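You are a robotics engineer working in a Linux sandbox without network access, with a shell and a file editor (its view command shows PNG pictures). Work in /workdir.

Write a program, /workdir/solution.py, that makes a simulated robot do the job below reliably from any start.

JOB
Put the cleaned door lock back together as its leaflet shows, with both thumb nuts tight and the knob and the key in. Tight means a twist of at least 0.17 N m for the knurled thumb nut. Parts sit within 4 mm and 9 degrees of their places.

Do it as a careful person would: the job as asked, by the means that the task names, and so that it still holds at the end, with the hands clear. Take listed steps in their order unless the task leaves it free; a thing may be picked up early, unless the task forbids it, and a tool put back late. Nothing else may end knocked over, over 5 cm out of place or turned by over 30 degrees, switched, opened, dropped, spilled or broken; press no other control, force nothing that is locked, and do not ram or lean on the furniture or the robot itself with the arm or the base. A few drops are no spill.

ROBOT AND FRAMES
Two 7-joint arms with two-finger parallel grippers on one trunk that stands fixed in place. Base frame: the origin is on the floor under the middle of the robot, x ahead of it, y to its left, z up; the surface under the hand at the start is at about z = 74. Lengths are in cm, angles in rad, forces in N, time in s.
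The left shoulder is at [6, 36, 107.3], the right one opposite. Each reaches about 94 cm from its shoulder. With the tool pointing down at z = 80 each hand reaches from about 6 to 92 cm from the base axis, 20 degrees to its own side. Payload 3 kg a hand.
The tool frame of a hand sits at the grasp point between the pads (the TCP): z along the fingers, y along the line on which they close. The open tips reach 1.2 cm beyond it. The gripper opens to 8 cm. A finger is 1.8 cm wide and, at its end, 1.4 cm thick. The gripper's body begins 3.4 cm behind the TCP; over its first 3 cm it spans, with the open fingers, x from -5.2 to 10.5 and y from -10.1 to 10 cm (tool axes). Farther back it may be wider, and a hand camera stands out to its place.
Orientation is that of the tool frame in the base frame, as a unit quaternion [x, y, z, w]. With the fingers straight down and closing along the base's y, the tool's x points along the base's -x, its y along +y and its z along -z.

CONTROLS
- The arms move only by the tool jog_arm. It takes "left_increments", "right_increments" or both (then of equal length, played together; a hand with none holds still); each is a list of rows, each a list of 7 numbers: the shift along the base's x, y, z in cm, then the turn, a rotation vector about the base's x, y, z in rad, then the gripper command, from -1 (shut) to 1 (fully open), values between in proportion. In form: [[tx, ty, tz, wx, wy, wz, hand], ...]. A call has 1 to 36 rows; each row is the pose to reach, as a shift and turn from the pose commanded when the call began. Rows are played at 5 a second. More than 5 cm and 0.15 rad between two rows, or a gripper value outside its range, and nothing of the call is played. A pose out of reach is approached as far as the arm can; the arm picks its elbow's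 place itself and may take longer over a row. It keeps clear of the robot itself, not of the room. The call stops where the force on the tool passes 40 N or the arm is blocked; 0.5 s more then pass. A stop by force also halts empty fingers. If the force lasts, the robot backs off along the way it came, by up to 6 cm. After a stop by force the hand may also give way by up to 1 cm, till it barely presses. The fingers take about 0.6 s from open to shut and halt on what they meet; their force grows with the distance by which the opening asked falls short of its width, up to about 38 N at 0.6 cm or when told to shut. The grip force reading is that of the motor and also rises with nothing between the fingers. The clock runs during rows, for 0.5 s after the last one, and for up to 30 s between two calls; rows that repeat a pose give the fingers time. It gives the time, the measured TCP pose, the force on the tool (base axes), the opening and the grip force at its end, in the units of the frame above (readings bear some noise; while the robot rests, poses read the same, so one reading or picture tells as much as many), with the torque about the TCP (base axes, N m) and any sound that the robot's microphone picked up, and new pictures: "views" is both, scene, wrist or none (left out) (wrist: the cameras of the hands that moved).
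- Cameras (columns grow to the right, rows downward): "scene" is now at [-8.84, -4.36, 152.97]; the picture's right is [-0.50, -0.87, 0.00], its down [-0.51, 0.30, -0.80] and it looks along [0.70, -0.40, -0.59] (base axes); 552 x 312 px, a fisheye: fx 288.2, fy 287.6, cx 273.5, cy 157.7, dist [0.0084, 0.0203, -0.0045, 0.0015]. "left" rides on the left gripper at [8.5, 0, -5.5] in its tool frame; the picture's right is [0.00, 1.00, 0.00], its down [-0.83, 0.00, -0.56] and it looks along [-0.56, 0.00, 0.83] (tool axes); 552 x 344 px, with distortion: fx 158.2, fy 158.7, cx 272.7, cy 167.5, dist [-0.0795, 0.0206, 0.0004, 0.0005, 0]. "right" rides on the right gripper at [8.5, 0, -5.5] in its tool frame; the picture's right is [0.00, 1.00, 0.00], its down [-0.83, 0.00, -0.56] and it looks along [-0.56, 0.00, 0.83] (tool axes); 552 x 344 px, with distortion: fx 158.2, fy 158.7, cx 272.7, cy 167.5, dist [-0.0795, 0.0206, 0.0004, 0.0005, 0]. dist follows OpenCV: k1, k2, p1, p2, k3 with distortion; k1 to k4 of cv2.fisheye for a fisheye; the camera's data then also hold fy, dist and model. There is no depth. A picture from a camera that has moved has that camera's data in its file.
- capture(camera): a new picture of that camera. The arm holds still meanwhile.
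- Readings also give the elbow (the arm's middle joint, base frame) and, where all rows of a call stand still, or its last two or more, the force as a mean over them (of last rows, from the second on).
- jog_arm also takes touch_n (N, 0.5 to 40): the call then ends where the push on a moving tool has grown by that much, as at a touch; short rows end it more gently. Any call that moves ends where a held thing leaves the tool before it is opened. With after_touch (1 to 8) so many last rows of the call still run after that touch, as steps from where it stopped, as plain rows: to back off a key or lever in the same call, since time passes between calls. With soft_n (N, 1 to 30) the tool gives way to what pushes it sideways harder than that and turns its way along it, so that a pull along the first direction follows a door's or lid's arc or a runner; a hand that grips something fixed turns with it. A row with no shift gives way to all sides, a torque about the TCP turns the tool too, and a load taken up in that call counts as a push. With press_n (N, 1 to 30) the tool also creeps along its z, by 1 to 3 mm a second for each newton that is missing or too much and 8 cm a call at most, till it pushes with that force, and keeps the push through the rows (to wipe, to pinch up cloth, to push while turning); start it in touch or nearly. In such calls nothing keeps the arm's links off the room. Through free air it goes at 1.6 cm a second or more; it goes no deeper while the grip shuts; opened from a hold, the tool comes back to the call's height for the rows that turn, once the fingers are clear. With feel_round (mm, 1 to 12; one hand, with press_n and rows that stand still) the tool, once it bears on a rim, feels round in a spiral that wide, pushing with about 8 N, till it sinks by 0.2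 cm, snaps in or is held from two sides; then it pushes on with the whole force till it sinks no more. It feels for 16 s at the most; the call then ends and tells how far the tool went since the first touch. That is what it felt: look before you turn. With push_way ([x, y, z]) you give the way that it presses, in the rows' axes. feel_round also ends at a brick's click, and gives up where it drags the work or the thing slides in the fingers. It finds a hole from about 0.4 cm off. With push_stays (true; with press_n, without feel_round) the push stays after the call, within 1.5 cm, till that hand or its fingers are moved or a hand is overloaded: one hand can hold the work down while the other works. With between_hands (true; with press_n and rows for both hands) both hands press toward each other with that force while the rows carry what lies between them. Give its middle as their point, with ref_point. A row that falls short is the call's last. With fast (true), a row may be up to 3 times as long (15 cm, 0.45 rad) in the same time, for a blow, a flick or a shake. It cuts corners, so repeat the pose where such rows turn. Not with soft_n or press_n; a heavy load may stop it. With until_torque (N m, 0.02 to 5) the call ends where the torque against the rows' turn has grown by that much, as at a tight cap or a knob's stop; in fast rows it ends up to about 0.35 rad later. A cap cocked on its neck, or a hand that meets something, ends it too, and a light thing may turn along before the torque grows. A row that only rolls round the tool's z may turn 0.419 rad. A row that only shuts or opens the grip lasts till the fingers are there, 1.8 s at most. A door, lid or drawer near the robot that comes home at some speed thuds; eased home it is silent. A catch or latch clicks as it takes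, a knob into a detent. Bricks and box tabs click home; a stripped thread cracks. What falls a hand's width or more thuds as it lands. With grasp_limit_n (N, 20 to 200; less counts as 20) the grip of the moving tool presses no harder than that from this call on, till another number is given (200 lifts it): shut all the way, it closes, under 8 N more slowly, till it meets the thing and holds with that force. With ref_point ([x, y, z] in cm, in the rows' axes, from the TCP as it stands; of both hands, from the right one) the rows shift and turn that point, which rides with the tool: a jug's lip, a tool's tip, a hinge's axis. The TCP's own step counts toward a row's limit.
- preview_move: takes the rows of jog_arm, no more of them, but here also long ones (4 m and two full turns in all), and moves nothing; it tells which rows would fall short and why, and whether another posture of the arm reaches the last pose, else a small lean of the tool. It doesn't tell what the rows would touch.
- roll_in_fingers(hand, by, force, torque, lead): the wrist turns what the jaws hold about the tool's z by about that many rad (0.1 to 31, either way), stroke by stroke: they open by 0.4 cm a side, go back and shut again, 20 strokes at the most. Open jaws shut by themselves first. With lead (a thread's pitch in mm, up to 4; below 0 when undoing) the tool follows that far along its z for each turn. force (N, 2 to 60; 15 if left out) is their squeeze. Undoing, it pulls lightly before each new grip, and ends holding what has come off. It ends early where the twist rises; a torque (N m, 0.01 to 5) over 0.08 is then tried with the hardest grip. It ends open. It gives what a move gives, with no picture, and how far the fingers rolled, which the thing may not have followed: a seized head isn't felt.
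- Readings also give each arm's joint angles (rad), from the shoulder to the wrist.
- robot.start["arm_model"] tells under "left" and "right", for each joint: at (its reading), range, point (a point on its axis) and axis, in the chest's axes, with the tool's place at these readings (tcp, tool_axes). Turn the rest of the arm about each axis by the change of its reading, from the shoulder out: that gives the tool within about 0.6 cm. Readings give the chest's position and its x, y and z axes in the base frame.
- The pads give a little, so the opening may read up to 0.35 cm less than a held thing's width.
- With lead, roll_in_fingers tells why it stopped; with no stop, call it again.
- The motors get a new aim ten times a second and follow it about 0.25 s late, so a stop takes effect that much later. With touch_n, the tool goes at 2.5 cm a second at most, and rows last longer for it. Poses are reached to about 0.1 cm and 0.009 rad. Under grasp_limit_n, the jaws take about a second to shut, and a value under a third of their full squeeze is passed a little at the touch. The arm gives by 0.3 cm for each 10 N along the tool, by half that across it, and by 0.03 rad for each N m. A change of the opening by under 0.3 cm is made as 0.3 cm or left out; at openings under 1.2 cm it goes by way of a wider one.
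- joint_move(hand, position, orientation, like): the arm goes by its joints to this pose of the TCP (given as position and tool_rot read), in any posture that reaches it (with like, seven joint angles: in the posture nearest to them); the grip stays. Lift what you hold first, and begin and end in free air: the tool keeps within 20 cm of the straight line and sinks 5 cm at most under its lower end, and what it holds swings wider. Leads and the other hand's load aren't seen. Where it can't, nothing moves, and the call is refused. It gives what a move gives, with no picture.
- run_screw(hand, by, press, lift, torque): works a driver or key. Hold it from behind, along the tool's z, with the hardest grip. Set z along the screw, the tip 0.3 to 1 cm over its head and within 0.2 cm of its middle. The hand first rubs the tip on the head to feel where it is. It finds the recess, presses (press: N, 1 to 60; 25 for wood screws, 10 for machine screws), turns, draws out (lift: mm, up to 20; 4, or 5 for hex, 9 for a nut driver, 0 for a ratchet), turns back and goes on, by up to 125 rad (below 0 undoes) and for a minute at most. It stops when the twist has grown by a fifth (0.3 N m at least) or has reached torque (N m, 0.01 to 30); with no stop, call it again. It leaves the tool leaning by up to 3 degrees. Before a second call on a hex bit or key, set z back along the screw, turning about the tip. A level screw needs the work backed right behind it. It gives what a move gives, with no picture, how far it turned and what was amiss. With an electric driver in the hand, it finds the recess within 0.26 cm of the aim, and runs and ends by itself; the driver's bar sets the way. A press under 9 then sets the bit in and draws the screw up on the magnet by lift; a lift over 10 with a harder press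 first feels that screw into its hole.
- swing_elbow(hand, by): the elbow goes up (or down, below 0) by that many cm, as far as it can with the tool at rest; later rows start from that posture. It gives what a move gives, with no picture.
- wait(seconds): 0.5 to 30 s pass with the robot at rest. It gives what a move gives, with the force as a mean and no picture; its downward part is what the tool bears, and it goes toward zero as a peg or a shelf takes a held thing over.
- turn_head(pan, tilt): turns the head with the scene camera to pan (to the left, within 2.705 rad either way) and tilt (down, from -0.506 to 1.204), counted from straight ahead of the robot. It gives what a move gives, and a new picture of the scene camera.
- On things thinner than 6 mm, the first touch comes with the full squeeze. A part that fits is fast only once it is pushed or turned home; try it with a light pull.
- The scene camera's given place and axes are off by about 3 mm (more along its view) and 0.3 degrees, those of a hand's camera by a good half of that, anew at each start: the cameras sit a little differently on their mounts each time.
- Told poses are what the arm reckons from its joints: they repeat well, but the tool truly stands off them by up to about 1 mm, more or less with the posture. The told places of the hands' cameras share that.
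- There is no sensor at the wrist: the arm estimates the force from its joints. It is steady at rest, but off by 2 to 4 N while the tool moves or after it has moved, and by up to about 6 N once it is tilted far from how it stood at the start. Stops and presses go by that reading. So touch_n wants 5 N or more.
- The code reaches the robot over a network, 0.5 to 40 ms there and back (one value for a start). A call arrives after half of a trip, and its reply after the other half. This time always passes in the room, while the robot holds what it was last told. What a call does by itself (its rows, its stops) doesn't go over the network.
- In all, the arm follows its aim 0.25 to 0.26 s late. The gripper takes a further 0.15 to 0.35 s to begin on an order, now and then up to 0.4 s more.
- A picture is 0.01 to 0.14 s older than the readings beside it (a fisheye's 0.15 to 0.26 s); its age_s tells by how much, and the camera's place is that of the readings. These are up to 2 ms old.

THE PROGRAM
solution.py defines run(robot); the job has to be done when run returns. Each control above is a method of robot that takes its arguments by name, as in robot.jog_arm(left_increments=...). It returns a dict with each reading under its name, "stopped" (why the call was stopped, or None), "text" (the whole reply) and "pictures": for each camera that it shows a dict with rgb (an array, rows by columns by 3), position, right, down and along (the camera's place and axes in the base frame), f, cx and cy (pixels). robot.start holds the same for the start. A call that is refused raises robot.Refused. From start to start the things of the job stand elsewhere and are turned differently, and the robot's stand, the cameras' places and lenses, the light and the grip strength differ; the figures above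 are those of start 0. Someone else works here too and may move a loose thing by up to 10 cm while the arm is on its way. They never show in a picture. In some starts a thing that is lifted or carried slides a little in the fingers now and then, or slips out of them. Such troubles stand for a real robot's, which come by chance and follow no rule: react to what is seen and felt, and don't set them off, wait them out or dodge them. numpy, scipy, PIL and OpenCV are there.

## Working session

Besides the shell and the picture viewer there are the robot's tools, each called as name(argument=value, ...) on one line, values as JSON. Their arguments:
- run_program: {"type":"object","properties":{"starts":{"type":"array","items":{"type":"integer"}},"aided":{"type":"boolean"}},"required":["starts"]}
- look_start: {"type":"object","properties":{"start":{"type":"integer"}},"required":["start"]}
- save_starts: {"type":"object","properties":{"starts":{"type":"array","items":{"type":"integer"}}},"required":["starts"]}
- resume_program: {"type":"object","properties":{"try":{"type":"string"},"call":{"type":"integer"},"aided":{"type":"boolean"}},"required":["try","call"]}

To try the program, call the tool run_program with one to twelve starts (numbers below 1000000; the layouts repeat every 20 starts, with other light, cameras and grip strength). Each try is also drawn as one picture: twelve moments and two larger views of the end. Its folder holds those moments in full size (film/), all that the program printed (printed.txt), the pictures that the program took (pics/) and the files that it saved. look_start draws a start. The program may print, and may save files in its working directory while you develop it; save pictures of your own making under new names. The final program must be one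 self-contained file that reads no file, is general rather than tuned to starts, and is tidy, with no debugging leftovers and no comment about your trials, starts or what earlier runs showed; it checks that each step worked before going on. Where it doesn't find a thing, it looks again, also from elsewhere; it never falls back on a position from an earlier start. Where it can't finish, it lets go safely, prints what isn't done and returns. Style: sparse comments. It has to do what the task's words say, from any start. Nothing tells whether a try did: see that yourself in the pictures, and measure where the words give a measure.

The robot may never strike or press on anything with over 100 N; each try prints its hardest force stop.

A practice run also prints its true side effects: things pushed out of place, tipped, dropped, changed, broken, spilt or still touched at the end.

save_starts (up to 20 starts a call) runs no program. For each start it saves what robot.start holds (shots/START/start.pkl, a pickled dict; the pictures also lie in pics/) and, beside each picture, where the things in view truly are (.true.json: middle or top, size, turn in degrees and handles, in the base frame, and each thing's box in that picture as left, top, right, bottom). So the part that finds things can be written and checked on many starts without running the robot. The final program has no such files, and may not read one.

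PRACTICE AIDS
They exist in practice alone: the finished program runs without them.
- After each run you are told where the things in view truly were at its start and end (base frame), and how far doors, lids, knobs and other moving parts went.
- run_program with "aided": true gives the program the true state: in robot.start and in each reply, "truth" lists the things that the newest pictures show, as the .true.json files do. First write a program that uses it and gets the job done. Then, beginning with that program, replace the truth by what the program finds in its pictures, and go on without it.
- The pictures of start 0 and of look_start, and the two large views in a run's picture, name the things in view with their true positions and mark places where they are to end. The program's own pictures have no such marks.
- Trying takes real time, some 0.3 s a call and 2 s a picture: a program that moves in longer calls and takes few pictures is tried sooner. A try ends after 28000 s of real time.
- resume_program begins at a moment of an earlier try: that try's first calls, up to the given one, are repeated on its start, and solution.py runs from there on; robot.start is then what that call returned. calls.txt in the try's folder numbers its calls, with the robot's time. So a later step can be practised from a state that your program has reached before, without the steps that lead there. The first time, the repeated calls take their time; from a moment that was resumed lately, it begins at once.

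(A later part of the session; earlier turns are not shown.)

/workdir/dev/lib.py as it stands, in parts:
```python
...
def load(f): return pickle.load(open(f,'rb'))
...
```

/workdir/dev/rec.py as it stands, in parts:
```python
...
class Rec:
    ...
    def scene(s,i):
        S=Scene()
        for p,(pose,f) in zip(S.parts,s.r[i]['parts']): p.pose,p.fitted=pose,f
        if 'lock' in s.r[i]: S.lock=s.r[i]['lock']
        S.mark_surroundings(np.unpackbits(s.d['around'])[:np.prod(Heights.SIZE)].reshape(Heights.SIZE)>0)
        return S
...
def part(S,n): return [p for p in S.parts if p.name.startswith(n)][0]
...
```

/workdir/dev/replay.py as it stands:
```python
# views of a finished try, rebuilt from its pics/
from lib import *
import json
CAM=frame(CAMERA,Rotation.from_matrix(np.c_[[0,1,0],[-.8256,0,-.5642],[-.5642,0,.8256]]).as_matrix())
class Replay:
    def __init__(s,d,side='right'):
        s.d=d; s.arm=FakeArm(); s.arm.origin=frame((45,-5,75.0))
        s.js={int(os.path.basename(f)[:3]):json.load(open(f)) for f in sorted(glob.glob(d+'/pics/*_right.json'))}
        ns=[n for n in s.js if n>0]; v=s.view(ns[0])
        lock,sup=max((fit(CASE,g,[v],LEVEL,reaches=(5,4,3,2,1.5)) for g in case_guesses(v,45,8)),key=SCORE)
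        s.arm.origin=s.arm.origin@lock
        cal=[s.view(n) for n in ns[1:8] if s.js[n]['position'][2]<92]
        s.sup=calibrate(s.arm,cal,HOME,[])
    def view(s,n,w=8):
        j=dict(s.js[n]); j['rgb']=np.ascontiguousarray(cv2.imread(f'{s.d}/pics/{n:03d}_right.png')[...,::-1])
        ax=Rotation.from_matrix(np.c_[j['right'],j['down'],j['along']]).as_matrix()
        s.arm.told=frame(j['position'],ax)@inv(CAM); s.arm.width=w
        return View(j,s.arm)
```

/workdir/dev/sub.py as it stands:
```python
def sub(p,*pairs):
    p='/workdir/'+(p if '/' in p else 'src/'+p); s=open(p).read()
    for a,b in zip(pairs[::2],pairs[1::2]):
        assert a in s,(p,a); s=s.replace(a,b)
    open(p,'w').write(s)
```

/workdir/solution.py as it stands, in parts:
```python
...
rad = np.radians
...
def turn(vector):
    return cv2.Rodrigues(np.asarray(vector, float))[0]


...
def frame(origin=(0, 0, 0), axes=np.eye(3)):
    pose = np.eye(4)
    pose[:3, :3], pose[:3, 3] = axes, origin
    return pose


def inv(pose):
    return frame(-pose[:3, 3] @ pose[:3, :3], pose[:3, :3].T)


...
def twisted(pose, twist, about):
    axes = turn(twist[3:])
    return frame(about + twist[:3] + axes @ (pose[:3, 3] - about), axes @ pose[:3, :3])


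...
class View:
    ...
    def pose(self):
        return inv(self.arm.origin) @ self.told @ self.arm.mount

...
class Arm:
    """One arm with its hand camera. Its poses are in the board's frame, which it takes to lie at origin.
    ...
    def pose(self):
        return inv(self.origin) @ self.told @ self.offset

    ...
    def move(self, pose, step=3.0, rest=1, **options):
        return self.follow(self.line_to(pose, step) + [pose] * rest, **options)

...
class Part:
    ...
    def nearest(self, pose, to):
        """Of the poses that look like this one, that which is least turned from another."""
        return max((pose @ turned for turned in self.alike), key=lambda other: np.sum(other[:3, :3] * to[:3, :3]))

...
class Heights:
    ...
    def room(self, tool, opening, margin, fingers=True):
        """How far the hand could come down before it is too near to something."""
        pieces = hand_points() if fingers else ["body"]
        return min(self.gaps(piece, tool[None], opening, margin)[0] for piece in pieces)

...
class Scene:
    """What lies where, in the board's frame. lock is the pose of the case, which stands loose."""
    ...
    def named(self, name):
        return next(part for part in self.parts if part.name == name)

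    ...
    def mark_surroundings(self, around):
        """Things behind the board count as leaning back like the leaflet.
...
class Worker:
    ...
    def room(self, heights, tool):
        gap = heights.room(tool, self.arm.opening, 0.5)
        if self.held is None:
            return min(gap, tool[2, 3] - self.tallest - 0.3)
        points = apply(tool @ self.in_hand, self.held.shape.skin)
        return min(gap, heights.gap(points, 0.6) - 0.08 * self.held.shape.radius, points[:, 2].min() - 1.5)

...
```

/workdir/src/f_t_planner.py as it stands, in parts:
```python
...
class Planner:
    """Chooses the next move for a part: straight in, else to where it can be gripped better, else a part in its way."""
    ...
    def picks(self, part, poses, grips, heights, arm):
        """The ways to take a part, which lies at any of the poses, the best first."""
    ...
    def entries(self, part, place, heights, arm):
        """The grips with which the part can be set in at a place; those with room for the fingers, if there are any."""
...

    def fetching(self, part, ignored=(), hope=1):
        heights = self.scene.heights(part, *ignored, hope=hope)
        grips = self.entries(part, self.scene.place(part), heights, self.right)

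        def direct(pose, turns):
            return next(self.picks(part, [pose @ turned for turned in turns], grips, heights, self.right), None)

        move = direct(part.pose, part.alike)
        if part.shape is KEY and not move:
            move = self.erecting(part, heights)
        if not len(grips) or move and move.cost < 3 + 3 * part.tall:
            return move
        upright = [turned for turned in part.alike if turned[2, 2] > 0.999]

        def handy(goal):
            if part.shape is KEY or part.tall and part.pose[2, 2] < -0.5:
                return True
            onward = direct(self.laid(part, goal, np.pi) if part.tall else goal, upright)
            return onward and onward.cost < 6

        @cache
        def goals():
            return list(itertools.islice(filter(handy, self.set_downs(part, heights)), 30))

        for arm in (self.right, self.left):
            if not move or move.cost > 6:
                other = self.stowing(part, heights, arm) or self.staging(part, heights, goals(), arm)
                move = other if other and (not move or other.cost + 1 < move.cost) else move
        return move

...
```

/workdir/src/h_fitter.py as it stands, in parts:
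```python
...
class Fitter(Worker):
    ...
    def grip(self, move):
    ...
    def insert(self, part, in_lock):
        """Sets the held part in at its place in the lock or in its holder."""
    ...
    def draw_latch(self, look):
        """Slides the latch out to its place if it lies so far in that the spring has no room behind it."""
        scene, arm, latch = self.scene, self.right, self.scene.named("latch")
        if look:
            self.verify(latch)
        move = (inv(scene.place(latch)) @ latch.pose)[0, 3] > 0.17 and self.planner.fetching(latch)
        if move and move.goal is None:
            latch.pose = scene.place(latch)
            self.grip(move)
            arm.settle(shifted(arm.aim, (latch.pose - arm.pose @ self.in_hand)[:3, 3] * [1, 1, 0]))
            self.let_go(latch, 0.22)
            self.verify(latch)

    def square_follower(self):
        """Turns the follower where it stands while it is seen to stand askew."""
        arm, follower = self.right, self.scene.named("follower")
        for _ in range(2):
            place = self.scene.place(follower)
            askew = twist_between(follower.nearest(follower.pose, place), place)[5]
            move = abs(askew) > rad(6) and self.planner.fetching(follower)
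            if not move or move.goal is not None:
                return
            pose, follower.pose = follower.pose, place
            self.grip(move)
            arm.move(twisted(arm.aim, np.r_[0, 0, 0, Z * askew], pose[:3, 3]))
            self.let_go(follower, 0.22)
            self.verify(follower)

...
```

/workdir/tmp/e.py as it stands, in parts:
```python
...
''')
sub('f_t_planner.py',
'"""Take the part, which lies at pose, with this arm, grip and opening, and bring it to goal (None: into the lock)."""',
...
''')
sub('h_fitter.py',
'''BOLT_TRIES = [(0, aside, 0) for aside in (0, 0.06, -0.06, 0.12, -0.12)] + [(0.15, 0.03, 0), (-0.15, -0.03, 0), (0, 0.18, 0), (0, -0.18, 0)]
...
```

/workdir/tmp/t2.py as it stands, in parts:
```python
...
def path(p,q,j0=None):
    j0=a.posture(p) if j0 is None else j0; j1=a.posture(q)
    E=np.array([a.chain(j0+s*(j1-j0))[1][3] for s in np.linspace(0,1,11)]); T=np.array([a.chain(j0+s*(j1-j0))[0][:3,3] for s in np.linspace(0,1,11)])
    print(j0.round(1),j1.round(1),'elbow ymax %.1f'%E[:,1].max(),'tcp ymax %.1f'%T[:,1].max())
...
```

View /workdir/tmp/p.png

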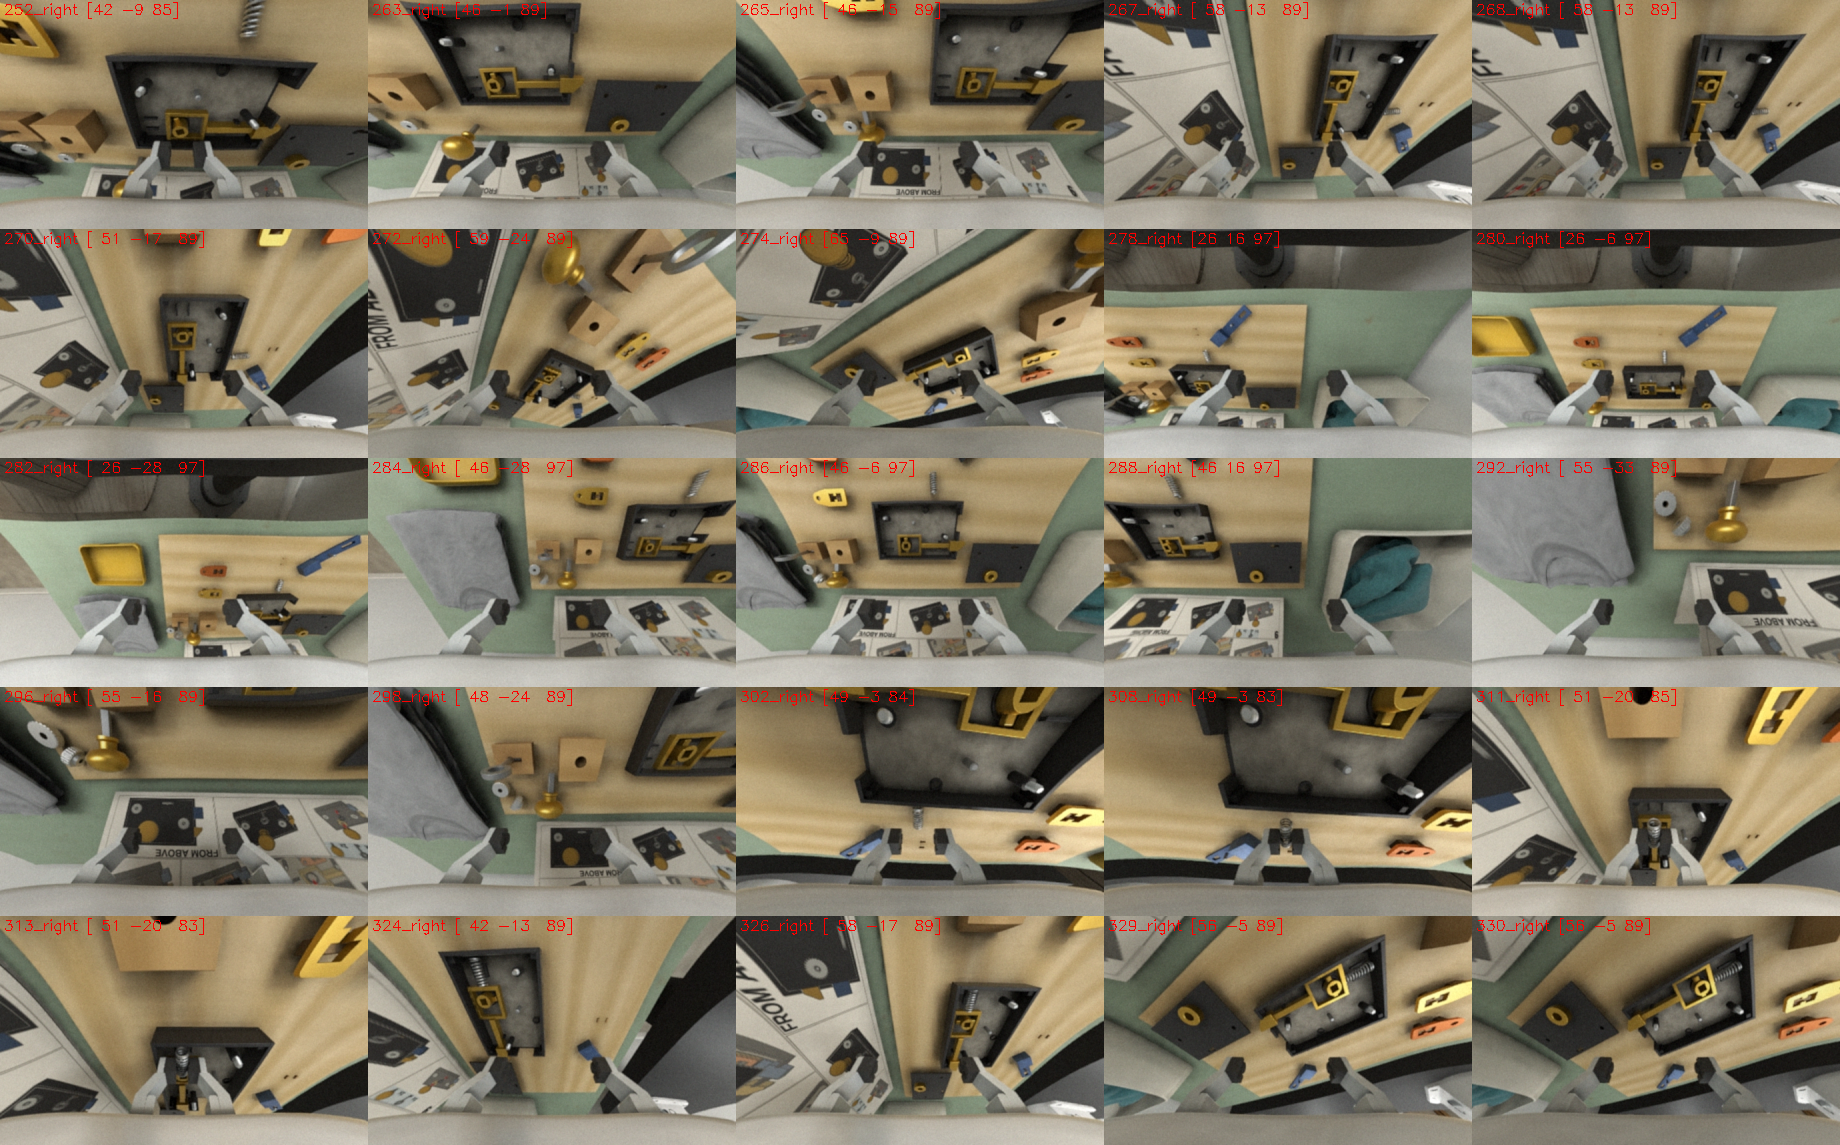

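```bash
cd /workdir && cat > tmp/edit.py <<'E'
import sys; sys.path.insert(0,'dev')
from sub import sub
sub('f_t_planner.py',
'''    def fetching(self, part, ignored=(), hope=1):
''','''    def retaking(self, part):
        """A move that takes hold of a part in the lock, with room for the hand there and at the part's place."""
        heights, place = self.scene.heights(part, hope=1), self.scene.place(part)
        grips = self.entries(part, place, heights, self.right)
        return next(self.picks(part, [part.nearest(part.pose, place)], grips, heights, self.right), None)

    def fetching(self, part, ignored, hope):
''')
sub('h_fitter.py',
'''self.planner.fetching(latch)
        if move and move.goal is None:
''','''self.planner.retaking(latch)
        if move:
''','''self.planner.fetching(follower)
            if not move or move.goal is not None:
                return
            pose, follower.pose = follower.pose, place
            self.grip(move)
            arm.move(twisted(arm.aim, np.r_[0, 0, 0, Z * askew], pose[:3, 3]))
''','''self.planner.retaking(follower)
            if not move:
                return
            follower.pose = place
            self.grip(move)
            arm.move(twisted(arm.aim, np.r_[0, 0, 0, Z * askew], move.pose[:3, 3]), touch_n=8)
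''')
E
python tmp/edit.py; cat > dev/t_plan7.py <<'E'
from replay import *
import types
S=load('tmp/room.pkl'); rob=types.SimpleNamespace(start=load('shots/5/start.pkl'))
right,left=Arm(rob,'right'),Arm(rob,'left'); right.origin=left.origin=S['origin']
sc=Scene(); sc.lock=S['lock']; sc.mark_surroundings(S['around'])
for p in sc.parts[:4]: p.pose,p.fitted=sc.place(p),True
k=sc.named('knob'); k.pose=inv(S['origin'])@frame((58.7,-15.2,75.0))
f=sc.named('follower'); pl=Planner(sc,right,left)
for a in (16,-20,35,8):
  for name,fn in (('old',lambda:pl.fetching(f,[],1)),('new',lambda:pl.retaking(f))):
    f.pose=sc.place(f)@frame(axes=turn(Z*rad(a))); m=fn(); t=m.pose@m.grip.tool
    print(a,name,round(m.cost,2),[round(sc.heights(f).room(twisted(t,np.r_[0,0,0,-Z*rad(a)*s],m.pose[:3,3]),2.1,0,fingers=False),1) for s in (0,.5,1)])
l=sc.named('latch'); l.pose=sc.place(l)@frame(.25*X); f.pose=sc.place(f); m=pl.retaking(l); print('latch',m and m.cost, pl.fetching(l,[],1).cost)
E
timeout 100 python dev/t_plan7.py; awk 'length>120' src/*.py; python dev/unused.py; python dev/build.py; python -c "import runpy;runpy.run_path('solution.py')"; diff tmp/solution_033.py solution.py
```

```text
16 old 1.8 [np.float64(3.0), np.float64(3.0), np.float64(3.0)]
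16 new 1.8 [np.float64(3.0), np.float64(3.0), np.float64(3.0)]
-20 old 1.8 [np.float64(3.0), np.float64(3.0), np.float64(3.0)]
-20 new 1.8 [np.float64(3.0), np.float64(3.0), np.float64(3.0)]
35 old 1.8 [np.float64(3.0), np.float64(3.0), np.float64(3.0)]
35 new 1.8 [np.float64(3.0), np.float64(3.0), np.float64(3.0)]
8 old 1.8 [np.float64(3.0), np.float64(3.0), np.float64(3.0)]
8 new 1.8 [np.float64(3.0), np.float64(3.0), np.float64(3.0)]
latch 1.800000339798756 1.800000339798756
unused ['run']
creases {'spacing'}
2258 lines
1172a1173,1179
>     def tumbled(self, pose):
>         """Every way in which the follower can rest on one spot; its colour alone doesn't tell them apart."""
>         standing = [turn(Z * rad(by)) @ turn(X * flip) for by in range(0, 180, 20) for flip in (0, np.pi)]
>         lying = [turn(Z * rad(by)) @ turn(Y * np.pi / 2) @ turn(Z * roll)
>                  for by in range(0, 360, 20) for roll in (0, 0.35, -0.35)]
>         return [frame(self.centre(pose) - axes @ self.shape.centre, axes) for axes in standing + lying]
> 
1182a1190,1191
>         if shape is FOLLOWER and not self.wide:
>             best = max([best, *map(self.refined, self.tumbled(best[0]))], key=SCORE)
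1217,1218c1226,1227
<     def heights(self, *but, hopeful=False):
<         return (self.low_sided if hopeful else self.fixed).adding(self.things(*but))
---
>     def heights(self, *but, hope=0):
>         return self.outlooks[hope].adding(self.things(*but))
1227c1236,1239
<         """Things behind the board count as leaning back like the leaflet; those beside it as high, or low in hope."""
---
>         """Things behind the board count as leaning back like the leaflet.
> 
>         Those beside it count as high; with more hope as low, and with the most also as smaller than they look.
>         """
1234,1236c1246,1249
<         self.fixed, self.low_sided = (
<             Heights(np.float32(np.where(beside, np.maximum(ground, height), ground))).adding([(HOLDERS, HOME)])
<             for height in (7.5, 2.0))
---
>         inset = ndimage.distance_transform_edt(beside) * Heights.CELL
>         self.outlooks = [
>             Heights(np.float32(np.where(inset > edge, np.maximum(ground, height), ground))).adding([(HOLDERS, HOME)])
>             for height, edge in ((7.5, 0), (2.0, 0), (2.0, 1.2))]
1334a1348,1350
>         for by in (15, -15, 30, -30, 50, -50) * (part.shape is FOLLOWER):
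>             askew = fit(part.shape, place @ frame(axes=turn(Z * rad(by))), views, LEVEL, others=others)
>             level = askew if askew[1] > level[1] + 0.03 else level
1344c1360
<         """Whether a pose is near enough to the part's place. The knob's heading doesn't show once it is in."""
---
>         """Whether a pose is near enough to the part's place. The follower and the knob are set square afterwards."""
1347c1363,1364
<         turned = np.linalg.norm(twist_between(place, part.nearest(pose, place))[3:5 if shape is KNOB else 6])
---
>         twist = twist_between(place, part.nearest(pose, place))
>         turned = angle(pose[:3, 2], Z) if shape in (FOLLOWER, KNOB) else np.linalg.norm(twist[3:])
1527,1528c1544,1551
<     def fetching(self, part, ignored, hopeful):
<         heights = self.scene.heights(part, *ignored, hopeful=hopeful)
---
>     def retaking(self, part):
>         """A move that takes hold of a part in the lock, with room for the hand there and at the part's place."""
>         heights, place = self.scene.heights(part, hope=1), self.scene.place(part)
>         grips = self.entries(part, place, heights, self.right)
>         return next(self.picks(part, [part.nearest(part.pose, place)], grips, heights, self.right), None)
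> 
>     def fetching(self, part, ignored, hope):
>         heights = self.scene.heights(part, *ignored, hope=hope)
1569,1571c1592,1594
<         for hopeful in (False, True):
<             move = self.fetching(part, [], hopeful)
<             if not move and near and self.fetching(part, near, hopeful):
---
>         for hope in range(len(self.scene.outlooks)):
>             move = self.fetching(part, [], hope)
>             if not move and near and self.fetching(part, near, hope):
1575c1598
<                     blocking = fewer if fewer and self.fetching(part, fewer, hopeful) else blocking
---
>                     blocking = fewer if fewer and self.fetching(part, fewer, hope) else blocking
2108,2109c2131,2132
<         move = (inv(scene.place(latch)) @ latch.pose)[0, 3] > 0.17 and self.planner.fetching(latch, [], True)
<         if move and move.goal is None:
---
>         move = (inv(scene.place(latch)) @ latch.pose)[0, 3] > 0.17 and self.planner.retaking(latch)
>         if move:
2115a2139,2153
>     def square_follower(self):
>         """Turns the follower where it stands while it is seen to stand askew."""
>         arm, follower = self.right, self.scene.named("follower")
>         for _ in range(2):
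>             place = self.scene.place(follower)
>             askew = twist_between(follower.nearest(follower.pose, place), place)[5]
>             move = abs(askew) > rad(6) and self.planner.retaking(follower)
>             if not move:
>                 return
>             follower.pose = place
>             self.grip(move)
>             arm.move(twisted(arm.aim, np.r_[0, 0, 0, Z * askew], move.pose[:3, 3]), touch_n=8)
>             self.let_go(follower, 0.22)
>             self.verify(follower)
> 
2182a2221
>             self.square_follower()
```

```bash
cd /workdir && sed -i 's/move.pose\[:3, 3\]), touch_n=8)/move.pose[:3, 3]))/' src/h_fitter.py && python dev/build.py && grep -n "Z \* askew" solution.py && python -c "import runpy;runpy.run_path('solution.py')" && rm -rf src_035 && cp -r src src_035 && cp solution.py tmp/solution_035.py; grep -c "practice" solution.py
```

```text
2258 lines
2150:            arm.move(twisted(arm.aim, np.r_[0, 0, 0, Z * askew], move.pose[:3, 3]))
0
```

run_program(starts=[241,242,245,247,249,252,253,256,257,258], aided=false)

```text
start 241: the program ran to its end; ended at 1261 s after 575 calls; force stops 0; side effects: none; picture: runs/035_start241/film.png
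truly, at the start (base frame, cm): brass latch bolt middle [62.2, -13.1, 75.5], turned 90.0 degrees; brass follower middle [39.0, 11.7, 75.7], turned 123.0 degrees; coil spring middle [55.3, -16.5, 75.5], turned -27.0 degrees; blued dead bolt middle [39.3, 20.6, 75.7], turned 143.0 degrees; brass lever middle [42.0, -21.5, 76.1], turned -90.0 degrees; copper lever middle [36.0, -21.5, 76.1], turned -90.0 degrees; black lock cover middle [54.5, 11.5, 76.6], turned -90.0 degrees; brass door knob middle [57.9, -28.3, 78.1], turned -20.0 degrees; old door key middle [51.2, -29.1, 78.3], turned -90.0 degrees; knurled thumb nut middle [34.1, -31.7, 75.5], turned -11.0 degrees; knurled thumb nut middle [56.7, -9.6, 75.5], turned -171.0 degrees; teal t-shirt middle [59.3, 36.3, 77.9], its own corners (two of the hem, then the upper outer ends) [[62.0, 32.1, 74.5], [58.3, 36.1, 74.5], [62.1, 47.7, 74.5], [62.9, 39.3, 74.5]], the middle of its top edge [61.4, 39.5, 80.2], 16% lying open; door lock leaflet middle [77.3, -6.6, 87.3], turned -92.0 degrees; white wash basket middle [58.5, 37.5, 77.7], turned -90.0 degrees; scrap tray middle [34.9, -43.3, 75.1], turned -90.0 degrees; folded grey t-shirt middle [55.6, -46.3, 77.1], turned -89.0 degrees
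truly, at the end (base frame, cm): brass latch bolt middle [50.3, -4.4, 76.1], turned -91.0 degrees; coil spring middle [50.2, -12.3, 75.9], turned -91.0 degrees; blued dead bolt middle [46.3, -3.1, 76.1], turned -91.0 degrees; brass lever middle [46.3, -5.4, 75.9], turned -91.0 degrees; black lock cover middle [47.9, -6.7, 77.7], turned -91.0 degrees; brass door knob middle [50.1, -9.0, 78.9], turned 178.0 degrees; old door key middle [44.1, -5.3, 78.7], turned -88.0 degrees; knurled thumb nut middle [48.6, -1.8, 77.9], turned 75.0 degrees; knurled thumb nut middle [45.4, -12.1, 77.9], turned 123.0 degrees; scrap tray middle [34.9, -43.3, 75.1], turned -90.0 degrees; folded grey t-shirt middle [55.6, -46.3, 77.1], turned -89.0 degrees; folded grey t-shirt middle [55.4, -47.1, 75.0], turned -91.0 degrees
the right arm was stopped on its way: stopped in row 9 (right hand): the held thing left the tool
the right arm was stopped on its way: stopped in row 7 (right hand): the held thing left the tool
The lock is together.

start 242: the program ran to its end; ended at 1290 s after 602 calls; force stops 0; side effects: none; picture: runs/035_start242/film.png
truly, at the start (base frame, cm): brass latch bolt middle [34.8, -3.1, 75.7], turned -23.0 degrees; brass follower middle [30.1, -17.9, 75.7], turned 36.0 degrees; coil spring middle [31.3, -29.5, 75.5], turned -176.0 degrees; blued dead bolt middle [42.6, 14.8, 75.7], turned 177.0 degrees; brass lever middle [42.0, -21.5, 76.1], turned -90.0 degrees; copper lever middle [36.0, -21.5, 76.1], turned -90.0 degrees; black lock cover middle [54.5, 11.5, 76.6], turned -90.0 degrees; brass door knob middle [56.8, -2.7, 78.1], turned 180.0 degrees; old door key middle [51.3, -29.1, 78.3], turned -90.0 degrees; knurled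 thumb nut middle [44.7, 4.2, 75.5], turned -83.0 degrees; knurled thumb nut middle [58.9, -28.0, 75.5], turned -150.0 degrees; folded grey t-shirt middle [55.6, -46.3, 77.1], turned -89.0 degrees; scrap tray middle [34.9, -43.3, 75.1], turned -90.0 degrees; folded grey t-shirt middle [55.4, -47.1, 75.0], turned -91.0 degrees; black lock case middle [48.0, -6.5, 76.4], turned -90.0 degrees; pale plywood board middle [45.0, -6.5, 75.9], turned -90.0 degrees
truly, at the end (base frame, cm): brass latch bolt middle [50.1, -4.7, 76.1], turned -93.0 degrees; brass follower middle [49.8, -9.5, 76.1], turned 87.0 degrees; coil spring middle [49.7, -12.8, 75.9], turned -92.0 degrees; blued dead bolt middle [46.1, -3.5, 76.1], turned -93.0 degrees; brass lever middle [46.1, -5.8, 75.9], turned -94.0 degrees; copper lever middle [46.0, -5.8, 76.3], turned -94.0 degrees; black lock cover middle [47.6, -7.1, 77.7], turned -93.0 degrees; brass door knob middle [49.8, -9.5, 78.9], turned 177.0 degrees; old door key middle [43.9, -5.6, 78.7], turned -92.0 degrees; knurled thumb nut middle [44.9, -12.4, 77.9], turned -57.0 degrees; knurled thumb nut middle [48.5, -2.2, 77.9], turned -68.0 degrees; scrap tray middle [34.9, -43.3, 75.1], turned -90.0 degrees; folded grey t-shirt middle [55.6, -46.3, 77.1], turned -89.0 degrees; folded grey t-shirt middle [55.4, -47.1, 75.0], turned -91.0 degrees
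The lock is together.

start 245: the program ran to its end; ended at 1288 s after 594 calls; force stops 0; side effects: none; picture: runs/035_start245/film.png
truly, at the start (base frame, cm): brass latch bolt middle [39.6, 18.1, 75.7], turned 92.0 degrees; brass follower middle [35.1, -34.7, 74.8], turned -161.0 degrees; coil spring middle [40.2, -3.8, 75.5], turned -175.0 degrees; blued dead bolt middle [32.7, 4.0, 75.7], turned 131.0 degrees; brass lever middle [42.0, -21.5, 76.1], turned -90.0 degrees; copper lever middle [36.0, -21.5, 76.1], turned -90.0 degrees; black lock cover middle [54.5, 11.5, 76.6], turned -90.0 degrees; brass door knob middle [58.7, -15.2, 78.1], turned -177.0 degrees; old door key middle [51.2, -29.1, 78.3], turned -90.0 degrees; knurled thumb nut middle [58.0, -27.3, 75.5], turned 103.0 degrees; knurled thumb nut middle [55.6, -31.7, 75.5], turned -148.0 degrees; teal t-shirt middle [59.3, 36.3, 77.9], its own corners (two of the hem, then the upper outer ends) [[62.0, 32.1, 74.5], [58.3, 36.1, 74.5], [62.1, 47.7, 74.5], [62.9, 39.3, 74.5]], the middle of its top edge [61.4, 39.5, 80.2], 16% lying open; door lock leaflet middle [73.9, -6.3, 87.3], turned -91.0 degrees; white wash basket middle [58.5, 37.5, 77.7], turned -90.0 degrees; folded grey t-shirt middle [55.6, -46.3, 77.1], turned -89.0 degrees; scrap tray middle [34.9, -43.3, 75.1], turned -90.0 degrees
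truly, at the end (base frame, cm): brass latch bolt middle [50.6, -3.7, 76.1], turned -89.0 degrees; coil spring middle [50.7, -11.6, 75.9], turned 91.0 degrees; blued dead bolt middle [46.6, -2.5, 76.1], turned -90.0 degrees; brass lever middle [46.6, -4.8, 75.9], turned -89.0 degrees; black lock cover middle [48.3, -6.1, 77.7], turned -89.0 degrees; brass door knob middle [50.7, -8.3, 78.9], turned -4.0 degrees; old door key middle [44.5, -4.8, 78.7], turned -91.0 degrees; knurled thumb nut middle [45.9, -11.6, 77.9], turned 80.0 degrees; knurled thumb nut middle [48.9, -1.2, 77.9], turned 104.0 degrees; scrap tray middle [34.9, -43.3, 75.1], turned -90.0 degrees; folded grey t-shirt middle [55.6, -46.3, 77.1], turned -89.0 degrees; folded grey t-shirt middle [55.4, -47.1, 75.0], turned -91.0 degrees
The lock is together.

start 247: the program ran to its end; ended at 1285 s after 563 calls; force stops 0; side effects: none; picture: runs/035_start247/film.png
truly, at the start (base frame, cm): brass latch bolt middle [32.7, 6.5, 75.7], turned -160.0 degrees; brass follower middle [60.1, -20.5, 75.7], turned 12.0 degrees; coil spring middle [41.4, 14.5, 75.5], turned 47.0 degrees; blued dead bolt middle [32.8, 21.8, 75.2], turned 173.0 degrees; brass lever middle [42.0, -21.5, 76.1], turned -90.0 degrees; copper lever middle [36.0, -21.5, 76.1], turned -90.0 degrees; black lock cover middle [54.5, 11.5, 76.6], turned -90.0 degrees; brass door knob middle [38.6, -5.9, 78.1], turned -169.0 degrees; old door key middle [51.3, -29.1, 78.3], turned -90.0 degrees; knurled thumb nut middle [47.8, -25.6, 75.5], turned -174.0 degrees; knurled thumb nut middle [32.3, -4.4, 75.5], turned -41.0 degrees; folded grey t-shirt middle [55.6, -46.3, 77.1], turned -89.0 degrees; folded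 grey t-shirt middle [55.4, -47.1, 75.0], turned -91.0 degrees; scrap tray middle [34.9, -43.3, 75.1], turned -90.0 degrees; black lock case middle [48.0, -6.5, 76.4], turned -90.0 degrees; pale plywood board middle [45.0, -6.5, 75.9], turned -90.0 degrees
truly, at the end (base frame, cm): brass latch bolt middle [50.0, -4.5, 76.1], turned -91.0 degrees; brass follower middle [49.9, -9.3, 76.1], turned -92.0 degrees; coil spring middle [49.8, -12.5, 75.9], turned 89.0 degrees; blued dead bolt middle [46.0, -3.4, 76.1], turned -91.0 degrees; brass lever middle [46.0, -5.7, 75.9], turned -91.0 degrees; copper lever middle [46.0, -5.7, 76.3], turned -92.0 degrees; black lock cover middle [47.6, -7.0, 77.7], turned -91.0 degrees; brass door knob middle [49.9, -9.2, 78.9], turned 88.0 degrees; old door key middle [43.7, -5.5, 78.7], turned -89.0 degrees; knurled thumb nut middle [45.1, -12.3, 77.9], turned -55.0 degrees; knurled thumb nut middle [48.3, -2.0, 77.9], turned -110.0 degrees; scrap tray middle [34.9, -43.3, 75.1], turned -90.0 degrees; folded grey t-shirt middle [55.6, -46.3, 77.1], turned -89.0 degrees; folded grey t-shirt middle [55.4, -47.1, 75.0], turned -91.0 degrees
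the dead bolt has slid in the fingers
The lock is together.

start 249: the program ran to its end; ended at 1129 s after 521 calls; force stops 0; side effects: none; picture: runs/035_start249/film.png
truly, at the start (base frame, cm): brass latch bolt middle [43.5, 10.9, 75.7], turned -90.0 degrees; brass follower middle [35.5, 17.6, 75.7], turned 163.0 degrees; coil spring middle [31.4, -30.5, 75.5], turned -37.0 degrees; blued dead bolt middle [30.1, 6.4, 75.7], turned -121.0 degrees; brass lever middle [42.0, -21.5, 76.1], turned -90.0 degrees; copper lever middle [36.0, -21.5, 76.1], turned -90.0 degrees; black lock cover middle [54.5, 11.5, 76.6], turned -90.0 degrees; brass door knob middle [57.3, -24.6, 78.1], turned 51.0 degrees; old door key middle [51.2, -29.1, 78.3], turned -90.0 degrees; knurled thumb nut middle [39.4, -8.9, 75.5], turned -12.0 degrees; knurled thumb nut middle [38.2, -13.6, 75.5], turned -66.0 degrees; scrap tray middle [34.9, -43.3, 75.1], turned -90.0 degrees; folded grey t-shirt middle [55.6, -46.3, 77.1], turned -89.0 degrees; black lock case middle [48.0, -6.5, 76.4], turned -90.0 degrees; pale plywood board middle [45.0, -6.5, 75.9], turned -90.0 degrees; folded grey t-shirt middle [55.4, -47.1, 75.0], turned -91.0 degrees
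truly, at the end (base frame, cm): brass latch bolt middle [50.6, -4.3, 76.1], turned -89.0 degrees; brass follower middle [50.8, -8.9, 76.1], turned 102.0 degrees; coil spring middle [51.0, -12.2, 75.9], turned 92.0 degrees; blued dead bolt middle [46.6, -3.2, 76.1], turned -88.0 degrees; brass lever middle [46.7, -5.6, 75.9], turned -89.0 degrees; copper lever middle [46.7, -5.6, 76.3], turned -89.0 degrees; black lock cover middle [48.4, -6.8, 77.7], turned -88.0 degrees; brass door knob middle [50.8, -8.9, 78.9], turned -168.0 degrees; old door key middle [44.5, -5.6, 78.7], turned -90.0 degrees; knurled thumb nut middle [46.1, -12.3, 77.9], turned 19.0 degrees; knurled thumb nut middle [48.8, -1.8, 77.9], turned -101.0 degrees; scrap tray middle [34.9, -43.3, 75.1], turned -90.0 degrees; folded grey t-shirt middle [55.6, -46.3, 77.1], turned -89.0 degrees; folded grey t-shirt middle [55.4, -47.1, 75.0], turned -91.0 degrees
The lock is together.

start 252: the program ran to its end; ended at 1551 s after 748 calls; force stops 0; side effects: none; picture: runs/035_start252/film.png
truly, at the start (base frame, cm): brass latch bolt middle [34.2, -8.0, 75.7], turned -169.0 degrees; brass follower middle [56.6, -1.0, 75.7], turned -71.0 degrees; coil spring middle [36.4, 3.4, 75.5], turned 103.0 degrees; blued dead bolt middle [31.5, 9.3, 75.7], turned 169.0 degrees; brass lever middle [42.0, -21.5, 76.1], turned -90.0 degrees; copper lever middle [36.0, -21.5, 76.1], turned -90.0 degrees; black lock cover middle [54.5, 11.5, 76.6], turned -90.0 degrees; brass door knob middle [51.2, -21.2, 78.4], turned -90.0 degrees; old door key middle [51.3, -29.1, 78.3], turned -90.0 degrees; knurled thumb nut middle [56.4, -24.9, 75.5], turned -87.0 degrees; knurled thumb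 nut middle [30.4, -31.2, 75.5], turned 161.0 degrees; door lock leaflet middle [75.9, -3.0, 87.3], turned -85.0 degrees; black lock case middle [48.0, -6.5, 76.4], turned -90.0 degrees; pale plywood board middle [45.0, -6.5, 75.9], turned -90.0 degrees; teal t-shirt middle [59.3, 36.3, 77.9], its own corners (two of the hem, then the upper outer ends) [[62.0, 32.1, 74.5], [58.3, 36.1, 74.5], [62.1, 47.8, 74.5], [62.9, 39.3, 74.5]], the middle of its top edge [61.4, 39.5, 80.2], 16% lying open; folded grey t-shirt middle [55.6, -46.3, 77.1], turned -89.0 degrees
truly, at the end (base frame, cm): brass latch bolt middle [50.6, -3.9, 76.1], turned -93.0 degrees; brass follower middle [50.5, -8.5, 76.1], turned -95.0 degrees; coil spring middle [50.3, -11.9, 75.9], turned -93.0 degrees; blued dead bolt middle [46.7, -2.6, 76.1], turned -93.0 degrees; brass lever middle [46.6, -4.9, 75.9], turned -91.0 degrees; copper lever middle [46.6, -4.9, 76.3], turned -91.0 degrees; black lock cover middle [48.1, -6.2, 77.7], turned -93.0 degrees; brass door knob middle [50.5, -8.6, 78.9], turned -7.0 degrees; old door key middle [44.4, -4.7, 78.7], turned -90.0 degrees; knurled thumb nut middle [45.5, -11.5, 77.9], turned 89.0 degrees; knurled thumb nut middle [49.1, -1.3, 77.9], turned -55.0 degrees; scrap tray middle [34.9, -43.3, 75.1], turned -90.0 degrees; folded grey t-shirt middle [55.6, -46.3, 77.1], turned -89.0 degrees; folded grey t-shirt middle [55.4, -47.1, 75.0], turned -91.0 degrees
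the grip on the dead bolt failed
the latch doesn't go in
the follower slipped out
the right arm was stopped on its way: stopped in row 4 (right hand): the arm was blocked (arm near the robot's body)
the second nut has slid in the fingers
The lock is together.

start 253: the program ran to its end; ended at 1194 s after 538 calls; force stops 0; side effects: none; picture: runs/035_start253/film.png
truly, at the start (base frame, cm): brass latch bolt middle [42.6, 10.6, 75.7], turned 73.0 degrees; brass follower middle [39.3, -11.2, 75.7], turned 45.0 degrees; coil spring middle [51.7, 20.9, 74.6], turned 6.0 degrees; blued dead bolt middle [34.5, 9.2, 75.7], turned -90.0 degrees; brass lever middle [42.0, -21.5, 76.1], turned -90.0 degrees; copper lever middle [36.0, -21.5, 76.1], turned -90.0 degrees; black lock cover middle [54.5, 11.5, 76.6], turned -90.0 degrees; brass door knob middle [60.4, -18.0, 78.1], turned -169.0 degrees; old door key middle [51.2, -29.1, 78.3], turned -90.0 degrees; knurled thumb nut middle [33.9, -0.3, 75.5], turned -58.0 degrees; knurled thumb nut middle [29.7, -22.6, 75.5], turned -171.0 degrees; folded grey t-shirt middle [55.6, -46.3, 77.1], turned -89.0 degrees; folded grey t-shirt middle [55.4, -47.1, 75.0], turned -91.0 degrees; scrap tray middle [34.9, -43.3, 75.1], turned -90.0 degrees; door lock leaflet middle [79.3, 0.3, 87.3], turned -92.0 degrees; black lock case middle [48.0, -6.5, 76.4], turned -90.0 degrees
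truly, at the end (base frame, cm): brass latch bolt middle [50.7, -4.3, 76.1], turned -89.0 degrees; brass follower middle [50.7, -9.1, 76.1], turned -91.0 degrees; coil spring middle [50.8, -12.4, 75.9], turned 91.0 degrees; blued dead bolt middle [46.7, -3.2, 76.1], turned -89.0 degrees; brass lever middle [46.7, -5.6, 75.9], turned -89.0 degrees; copper lever middle [46.7, -5.6, 76.3], turned -88.0 degrees; black lock cover middle [48.3, -6.9, 77.7], turned -89.0 degrees; brass door knob middle [50.7, -9.1, 78.9], turned -88.0 degrees; old door key middle [44.5, -5.5, 78.7], turned -90.0 degrees; knurled thumb nut middle [48.9, -1.9, 77.9], turned -46.0 degrees; knurled thumb nut middle [46.0, -12.3, 77.9], turned 156.0 degrees; scrap tray middle [34.9, -43.3, 75.1], turned -90.0 degrees; folded grey t-shirt middle [55.6, -46.3, 77.1], turned -89.0 degrees; folded grey t-shirt middle [55.4, -47.1, 75.0], turned -91.0 degrees
The lock is together.

start 256: the program ran to its end; ended at 1288 s after 568 calls; force stops 1, the hardest at 40 N; side effects: none; picture: runs/035_start256/film.png
truly, at the start (base frame, cm): brass latch bolt middle [39.9, 12.5, 75.7], turned 95.0 degrees; brass follower middle [27.7, 6.1, 75.2], turned -97.0 degrees; coil spring middle [62.3, -5.7, 74.6], turned -90.0 degrees; blued dead bolt middle [31.8, -2.5, 75.7], turned 11.0 degrees; brass lever middle [42.0, -21.5, 76.1], turned -90.0 degrees; copper lever middle [36.0, -21.5, 76.1], turned -90.0 degrees; black lock cover middle [54.5, 11.5, 76.6], turned -90.0 degrees; brass door knob middle [58.7, -24.6, 78.1], turned 82.0 degrees; old door key middle [51.2, -29.1, 78.3], turned -90.0 degrees; knurled thumb nut middle [29.4, -26.5, 75.5], turned 72.0 degrees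; knurled thumb nut middle [27.5, -11.0, 74.9], turned -48.0 degrees; black lock case middle [48.0, -6.5, 76.4], turned -90.0 degrees; pale plywood board middle [45.0, -6.5, 75.9], turned -90.0 degrees; door lock leaflet middle [76.8, -0.7, 87.3], turned -85.0 degrees; folded grey t-shirt middle [55.6, -46.3, 77.1], turned -89.0 degrees; folded grey t-shirt middle [55.4, -47.1, 75.0], turned -91.0 degrees
truly, at the end (base frame, cm): brass latch bolt middle [50.5, -4.4, 76.1], turned -89.0 degrees; brass follower middle [50.6, -9.1, 76.1], turned 91.0 degrees; coil spring middle [50.7, -12.4, 75.9], turned -89.0 degrees; blued dead bolt middle [46.5, -3.3, 76.1], turned -89.0 degrees; brass lever middle [46.6, -5.7, 75.9], turned -89.0 degrees; copper lever middle [46.5, -5.7, 76.3], turned -89.0 degrees; black lock cover middle [48.2, -6.9, 77.7], turned -89.0 degrees; brass door knob middle [50.6, -9.1, 78.9], turned 178.0 degrees; old door key middle [44.4, -5.6, 78.7], turned -89.0 degrees; knurled thumb nut middle [48.7, -1.9, 77.9], turned 25.0 degrees; knurled thumb nut middle [45.9, -12.4, 77.9], turned -36.0 degrees; scrap tray middle [34.9, -43.3, 75.1], turned -90.0 degrees; folded grey t-shirt middle [55.6, -46.3, 77.1], turned -89.0 degrees; folded grey t-shirt middle [55.4, -47.1, 75.0], turned -91.0 degrees
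The lock is together.

start 257: the program ran to its end; ended at 1146 s after 499 calls; force stops 0; side effects: none; picture: runs/035_start257/film.png
truly, at the start (base frame, cm): brass latch bolt middle [36.3, 12.4, 75.7], turned -149.0 degrees; brass follower middle [28.8, -9.2, 75.7], turned -167.0 degrees; coil spring middle [59.3, -14.1, 75.5], turned 71.0 degrees; blued dead bolt middle [34.2, -1.0, 75.7], turned 12.0 degrees; brass lever middle [42.0, -21.5, 76.1], turned -90.0 degrees; copper lever middle [36.0, -21.5, 76.1], turned -90.0 degrees; black lock cover middle [54.5, 11.5, 76.6], turned -90.0 degrees; brass door knob middle [57.0, -24.7, 78.1], turned 116.0 degrees; old door key middle [51.2, -29.1, 78.3], turned -90.0 degrees; knurled thumb nut middle [35.4, -14.3, 75.5], turned -18.0 degrees; knurled thumb nut middle [27.3, 4.4, 75.2], turned 88.0 degrees; folded grey t-shirt middle [55.6, -46.3, 77.1], turned -89.0 degrees; teal t-shirt middle [59.3, 36.3, 77.9], its own corners (two of the hem, then the upper outer ends) [[62.0, 32.1, 74.5], [58.3, 36.1, 74.5], [62.1, 47.7, 74.5], [62.9, 39.3, 74.5]], the middle of its top edge [61.4, 39.5, 80.2], 16% lying open; door lock leaflet middle [78.5, -9.3, 87.3], turned -85.0 degrees; folded grey t-shirt middle [55.4, -47.1, 75.0], turned -91.0 degrees; white wash basket middle [58.5, 37.5, 77.7], turned -90.0 degrees
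truly, at the end (base frame, cm): brass latch bolt middle [50.2, -3.7, 76.1], turned -91.0 degrees; coil spring middle [50.0, -11.6, 75.9], turned -91.0 degrees; blued dead bolt middle [46.2, -2.3, 76.1], turned -91.0 degrees; brass lever middle [46.2, -4.7, 75.9], turned -92.0 degrees; black lock cover middle [47.7, -6.1, 77.7], turned -91.0 degrees; brass door knob middle [50.0, -8.4, 78.9], turned -180.0 degrees; old door key middle [44.0, -4.6, 78.7], turned -93.0 degrees; knurled thumb nut middle [48.5, -1.1, 77.9], turned -180.0 degrees; knurled thumb nut middle [45.2, -11.4, 77.9], turned -80.0 degrees; scrap tray middle [34.9, -43.3, 75.1], turned -90.0 degrees; folded grey t-shirt middle [55.6, -46.3, 77.1], turned -89.0 degrees; folded grey t-shirt middle [55.4, -47.1, 75.0], turned -91.0 degrees
The lock is together.

start 258: the program ran to its end; ended at 1219 s after 584 calls; force stops 0; side effects: none; picture: runs/035_start258/film.png
truly, at the start (base frame, cm): brass latch bolt middle [32.4, 12.9, 75.7], turned 8.0 degrees; brass follower middle [59.5, -24.9, 75.7], turned -179.0 degrees; coil spring middle [26.6, -9.6, 74.6], turned 50.0 degrees; blued dead bolt middle [34.2, 21.0, 75.4], turned -168.0 degrees; brass lever middle [42.0, -21.5, 76.1], turned -90.0 degrees; copper lever middle [36.0, -21.5, 76.1], turned -90.0 degrees; black lock cover middle [54.5, 11.5, 76.6], turned -90.0 degrees; brass door knob middle [58.7, -19.5, 78.1], turned -1.0 degrees; old door key middle [51.3, -29.1, 78.3], turned -90.0 degrees; knurled thumb nut middle [37.8, -31.3, 75.5], turned 70.0 degrees; knurled thumb nut middle [30.0, -16.9, 75.5], turned 82.0 degrees; folded grey t-shirt middle [55.6, -46.3, 77.1], turned -89.0 degrees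; folded grey t-shirt middle [55.4, -47.1, 75.0], turned -91.0 degrees; scrap tray middle [34.9, -43.3, 75.1], turned -90.0 degrees; black lock case middle [48.0, -6.5, 76.4], turned -90.0 degrees; pale plywood board middle [45.0, -6.5, 75.9], turned -90.0 degrees
truly, at the end (base frame, cm): brass latch bolt middle [50.8, -4.0, 76.1], turned -88.0 degrees; coil spring middle [51.1, -12.1, 75.9], turned -88.0 degrees; blued dead bolt middle [46.8, -3.1, 76.1], turned -88.0 degrees; brass lever middle [46.8, -5.5, 75.9], turned -89.0 degrees; copper lever middle [46.9, -5.5, 76.3], turned -90.0 degrees; black lock cover middle [48.5, -6.7, 77.7], turned -88.0 degrees; brass door knob middle [51.0, -8.8, 78.9], turned 95.0 degrees; old door key middle [44.7, -5.5, 78.7], turned -88.0 degrees; knurled thumb nut middle [49.0, -1.7, 77.9], turned 166.0 degrees; knurled thumb nut middle [46.3, -12.2, 77.9], turned 144.0 degrees; scrap tray middle [34.9, -43.3, 75.1], turned -90.0 degrees; folded grey t-shirt middle [55.6, -46.3, 77.1], turned -89.0 degrees; folded grey t-shirt middle [55.4, -47.1, 75.0], turned -91.0 degrees
the first nut has slid in the fingers
The lock is together.
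```

```bash
cd /workdir && cmp solution.py tmp/solution_035.py && cmp solution.py runs/035_start241/solution.py && echo "solution is the one that ran"; timeout 150 python dev/t_open.py 035 2>&1 | tail -3; (timeout 120 python dev/t_foll.py runs/035_start249 runs/035_start241 runs/035_start245 2>/dev/null > tmp/f1.txt &); timeout 120 python dev/t_foll.py runs/035_start257 runs/035_start258 2>/dev/null; sleep 8; cat tmp/f1.txt
```

```text
solution is the one that ran
/workdir/dev/t_open.py:12: RuntimeWarning: overflow encountered in cast
  u,v=np.float32(j['cx']+j['f']*x*k),np.float32(j['cy']+j['fy']*y*k); w=cv2.remap(im,u,v,cv2.INTER_CUBIC)
start257 249 -1:0.55 5:0.51 -5:0.53 25:0.41 -27:0.40 49:0.40 -48:0.40 80:0.43 -71:0.41 -89:0.45
start257 289 1:0.62 3:0.61 -2:0.60 25:0.45 -28:0.45 53:0.43 -55:0.44 73:0.47 -82:0.52 -87:0.53
start258 304 3:0.43 10:0.40 -7:0.44 29:0.38 -32:0.37 53:0.37 -47:0.36 78:0.37 -65:0.35 -87:0.38
start258 370 1:0.50 8:0.47 -6:0.48 30:0.40 -30:0.36 55:0.38 -52:0.39 66:0.39 -70:0.40 -88:0.44
start258 627 -1:0.30 13:0.30 -13:0.33 28:0.32 -26:0.32 48:0.30 -48:0.29 75:0.35 -72:0.32 87:0.33
start249 277 1:0.58 5:0.54 -9:0.53 26:0.44 -28:0.45 49:0.41 -48:0.43 80:0.47 -74:0.44 -89:0.49
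start249 344 2:0.56 3:0.55 -4:0.55 26:0.46 -26:0.46 55:0.43 -48:0.44 74:0.48 -81:0.49 -89:0.51
start241 336 1:0.52 11:0.46 -7:0.50 30:0.39 -27:0.40 44:0.39 -51:0.40 78:0.42 -75:0.41 85:0.45
start241 371 3:0.56 3:0.56 -13:0.46 25:0.45 -25:0.42 52:0.42 -49:0.41 72:0.47 -73:0.46 -90:0.49
```

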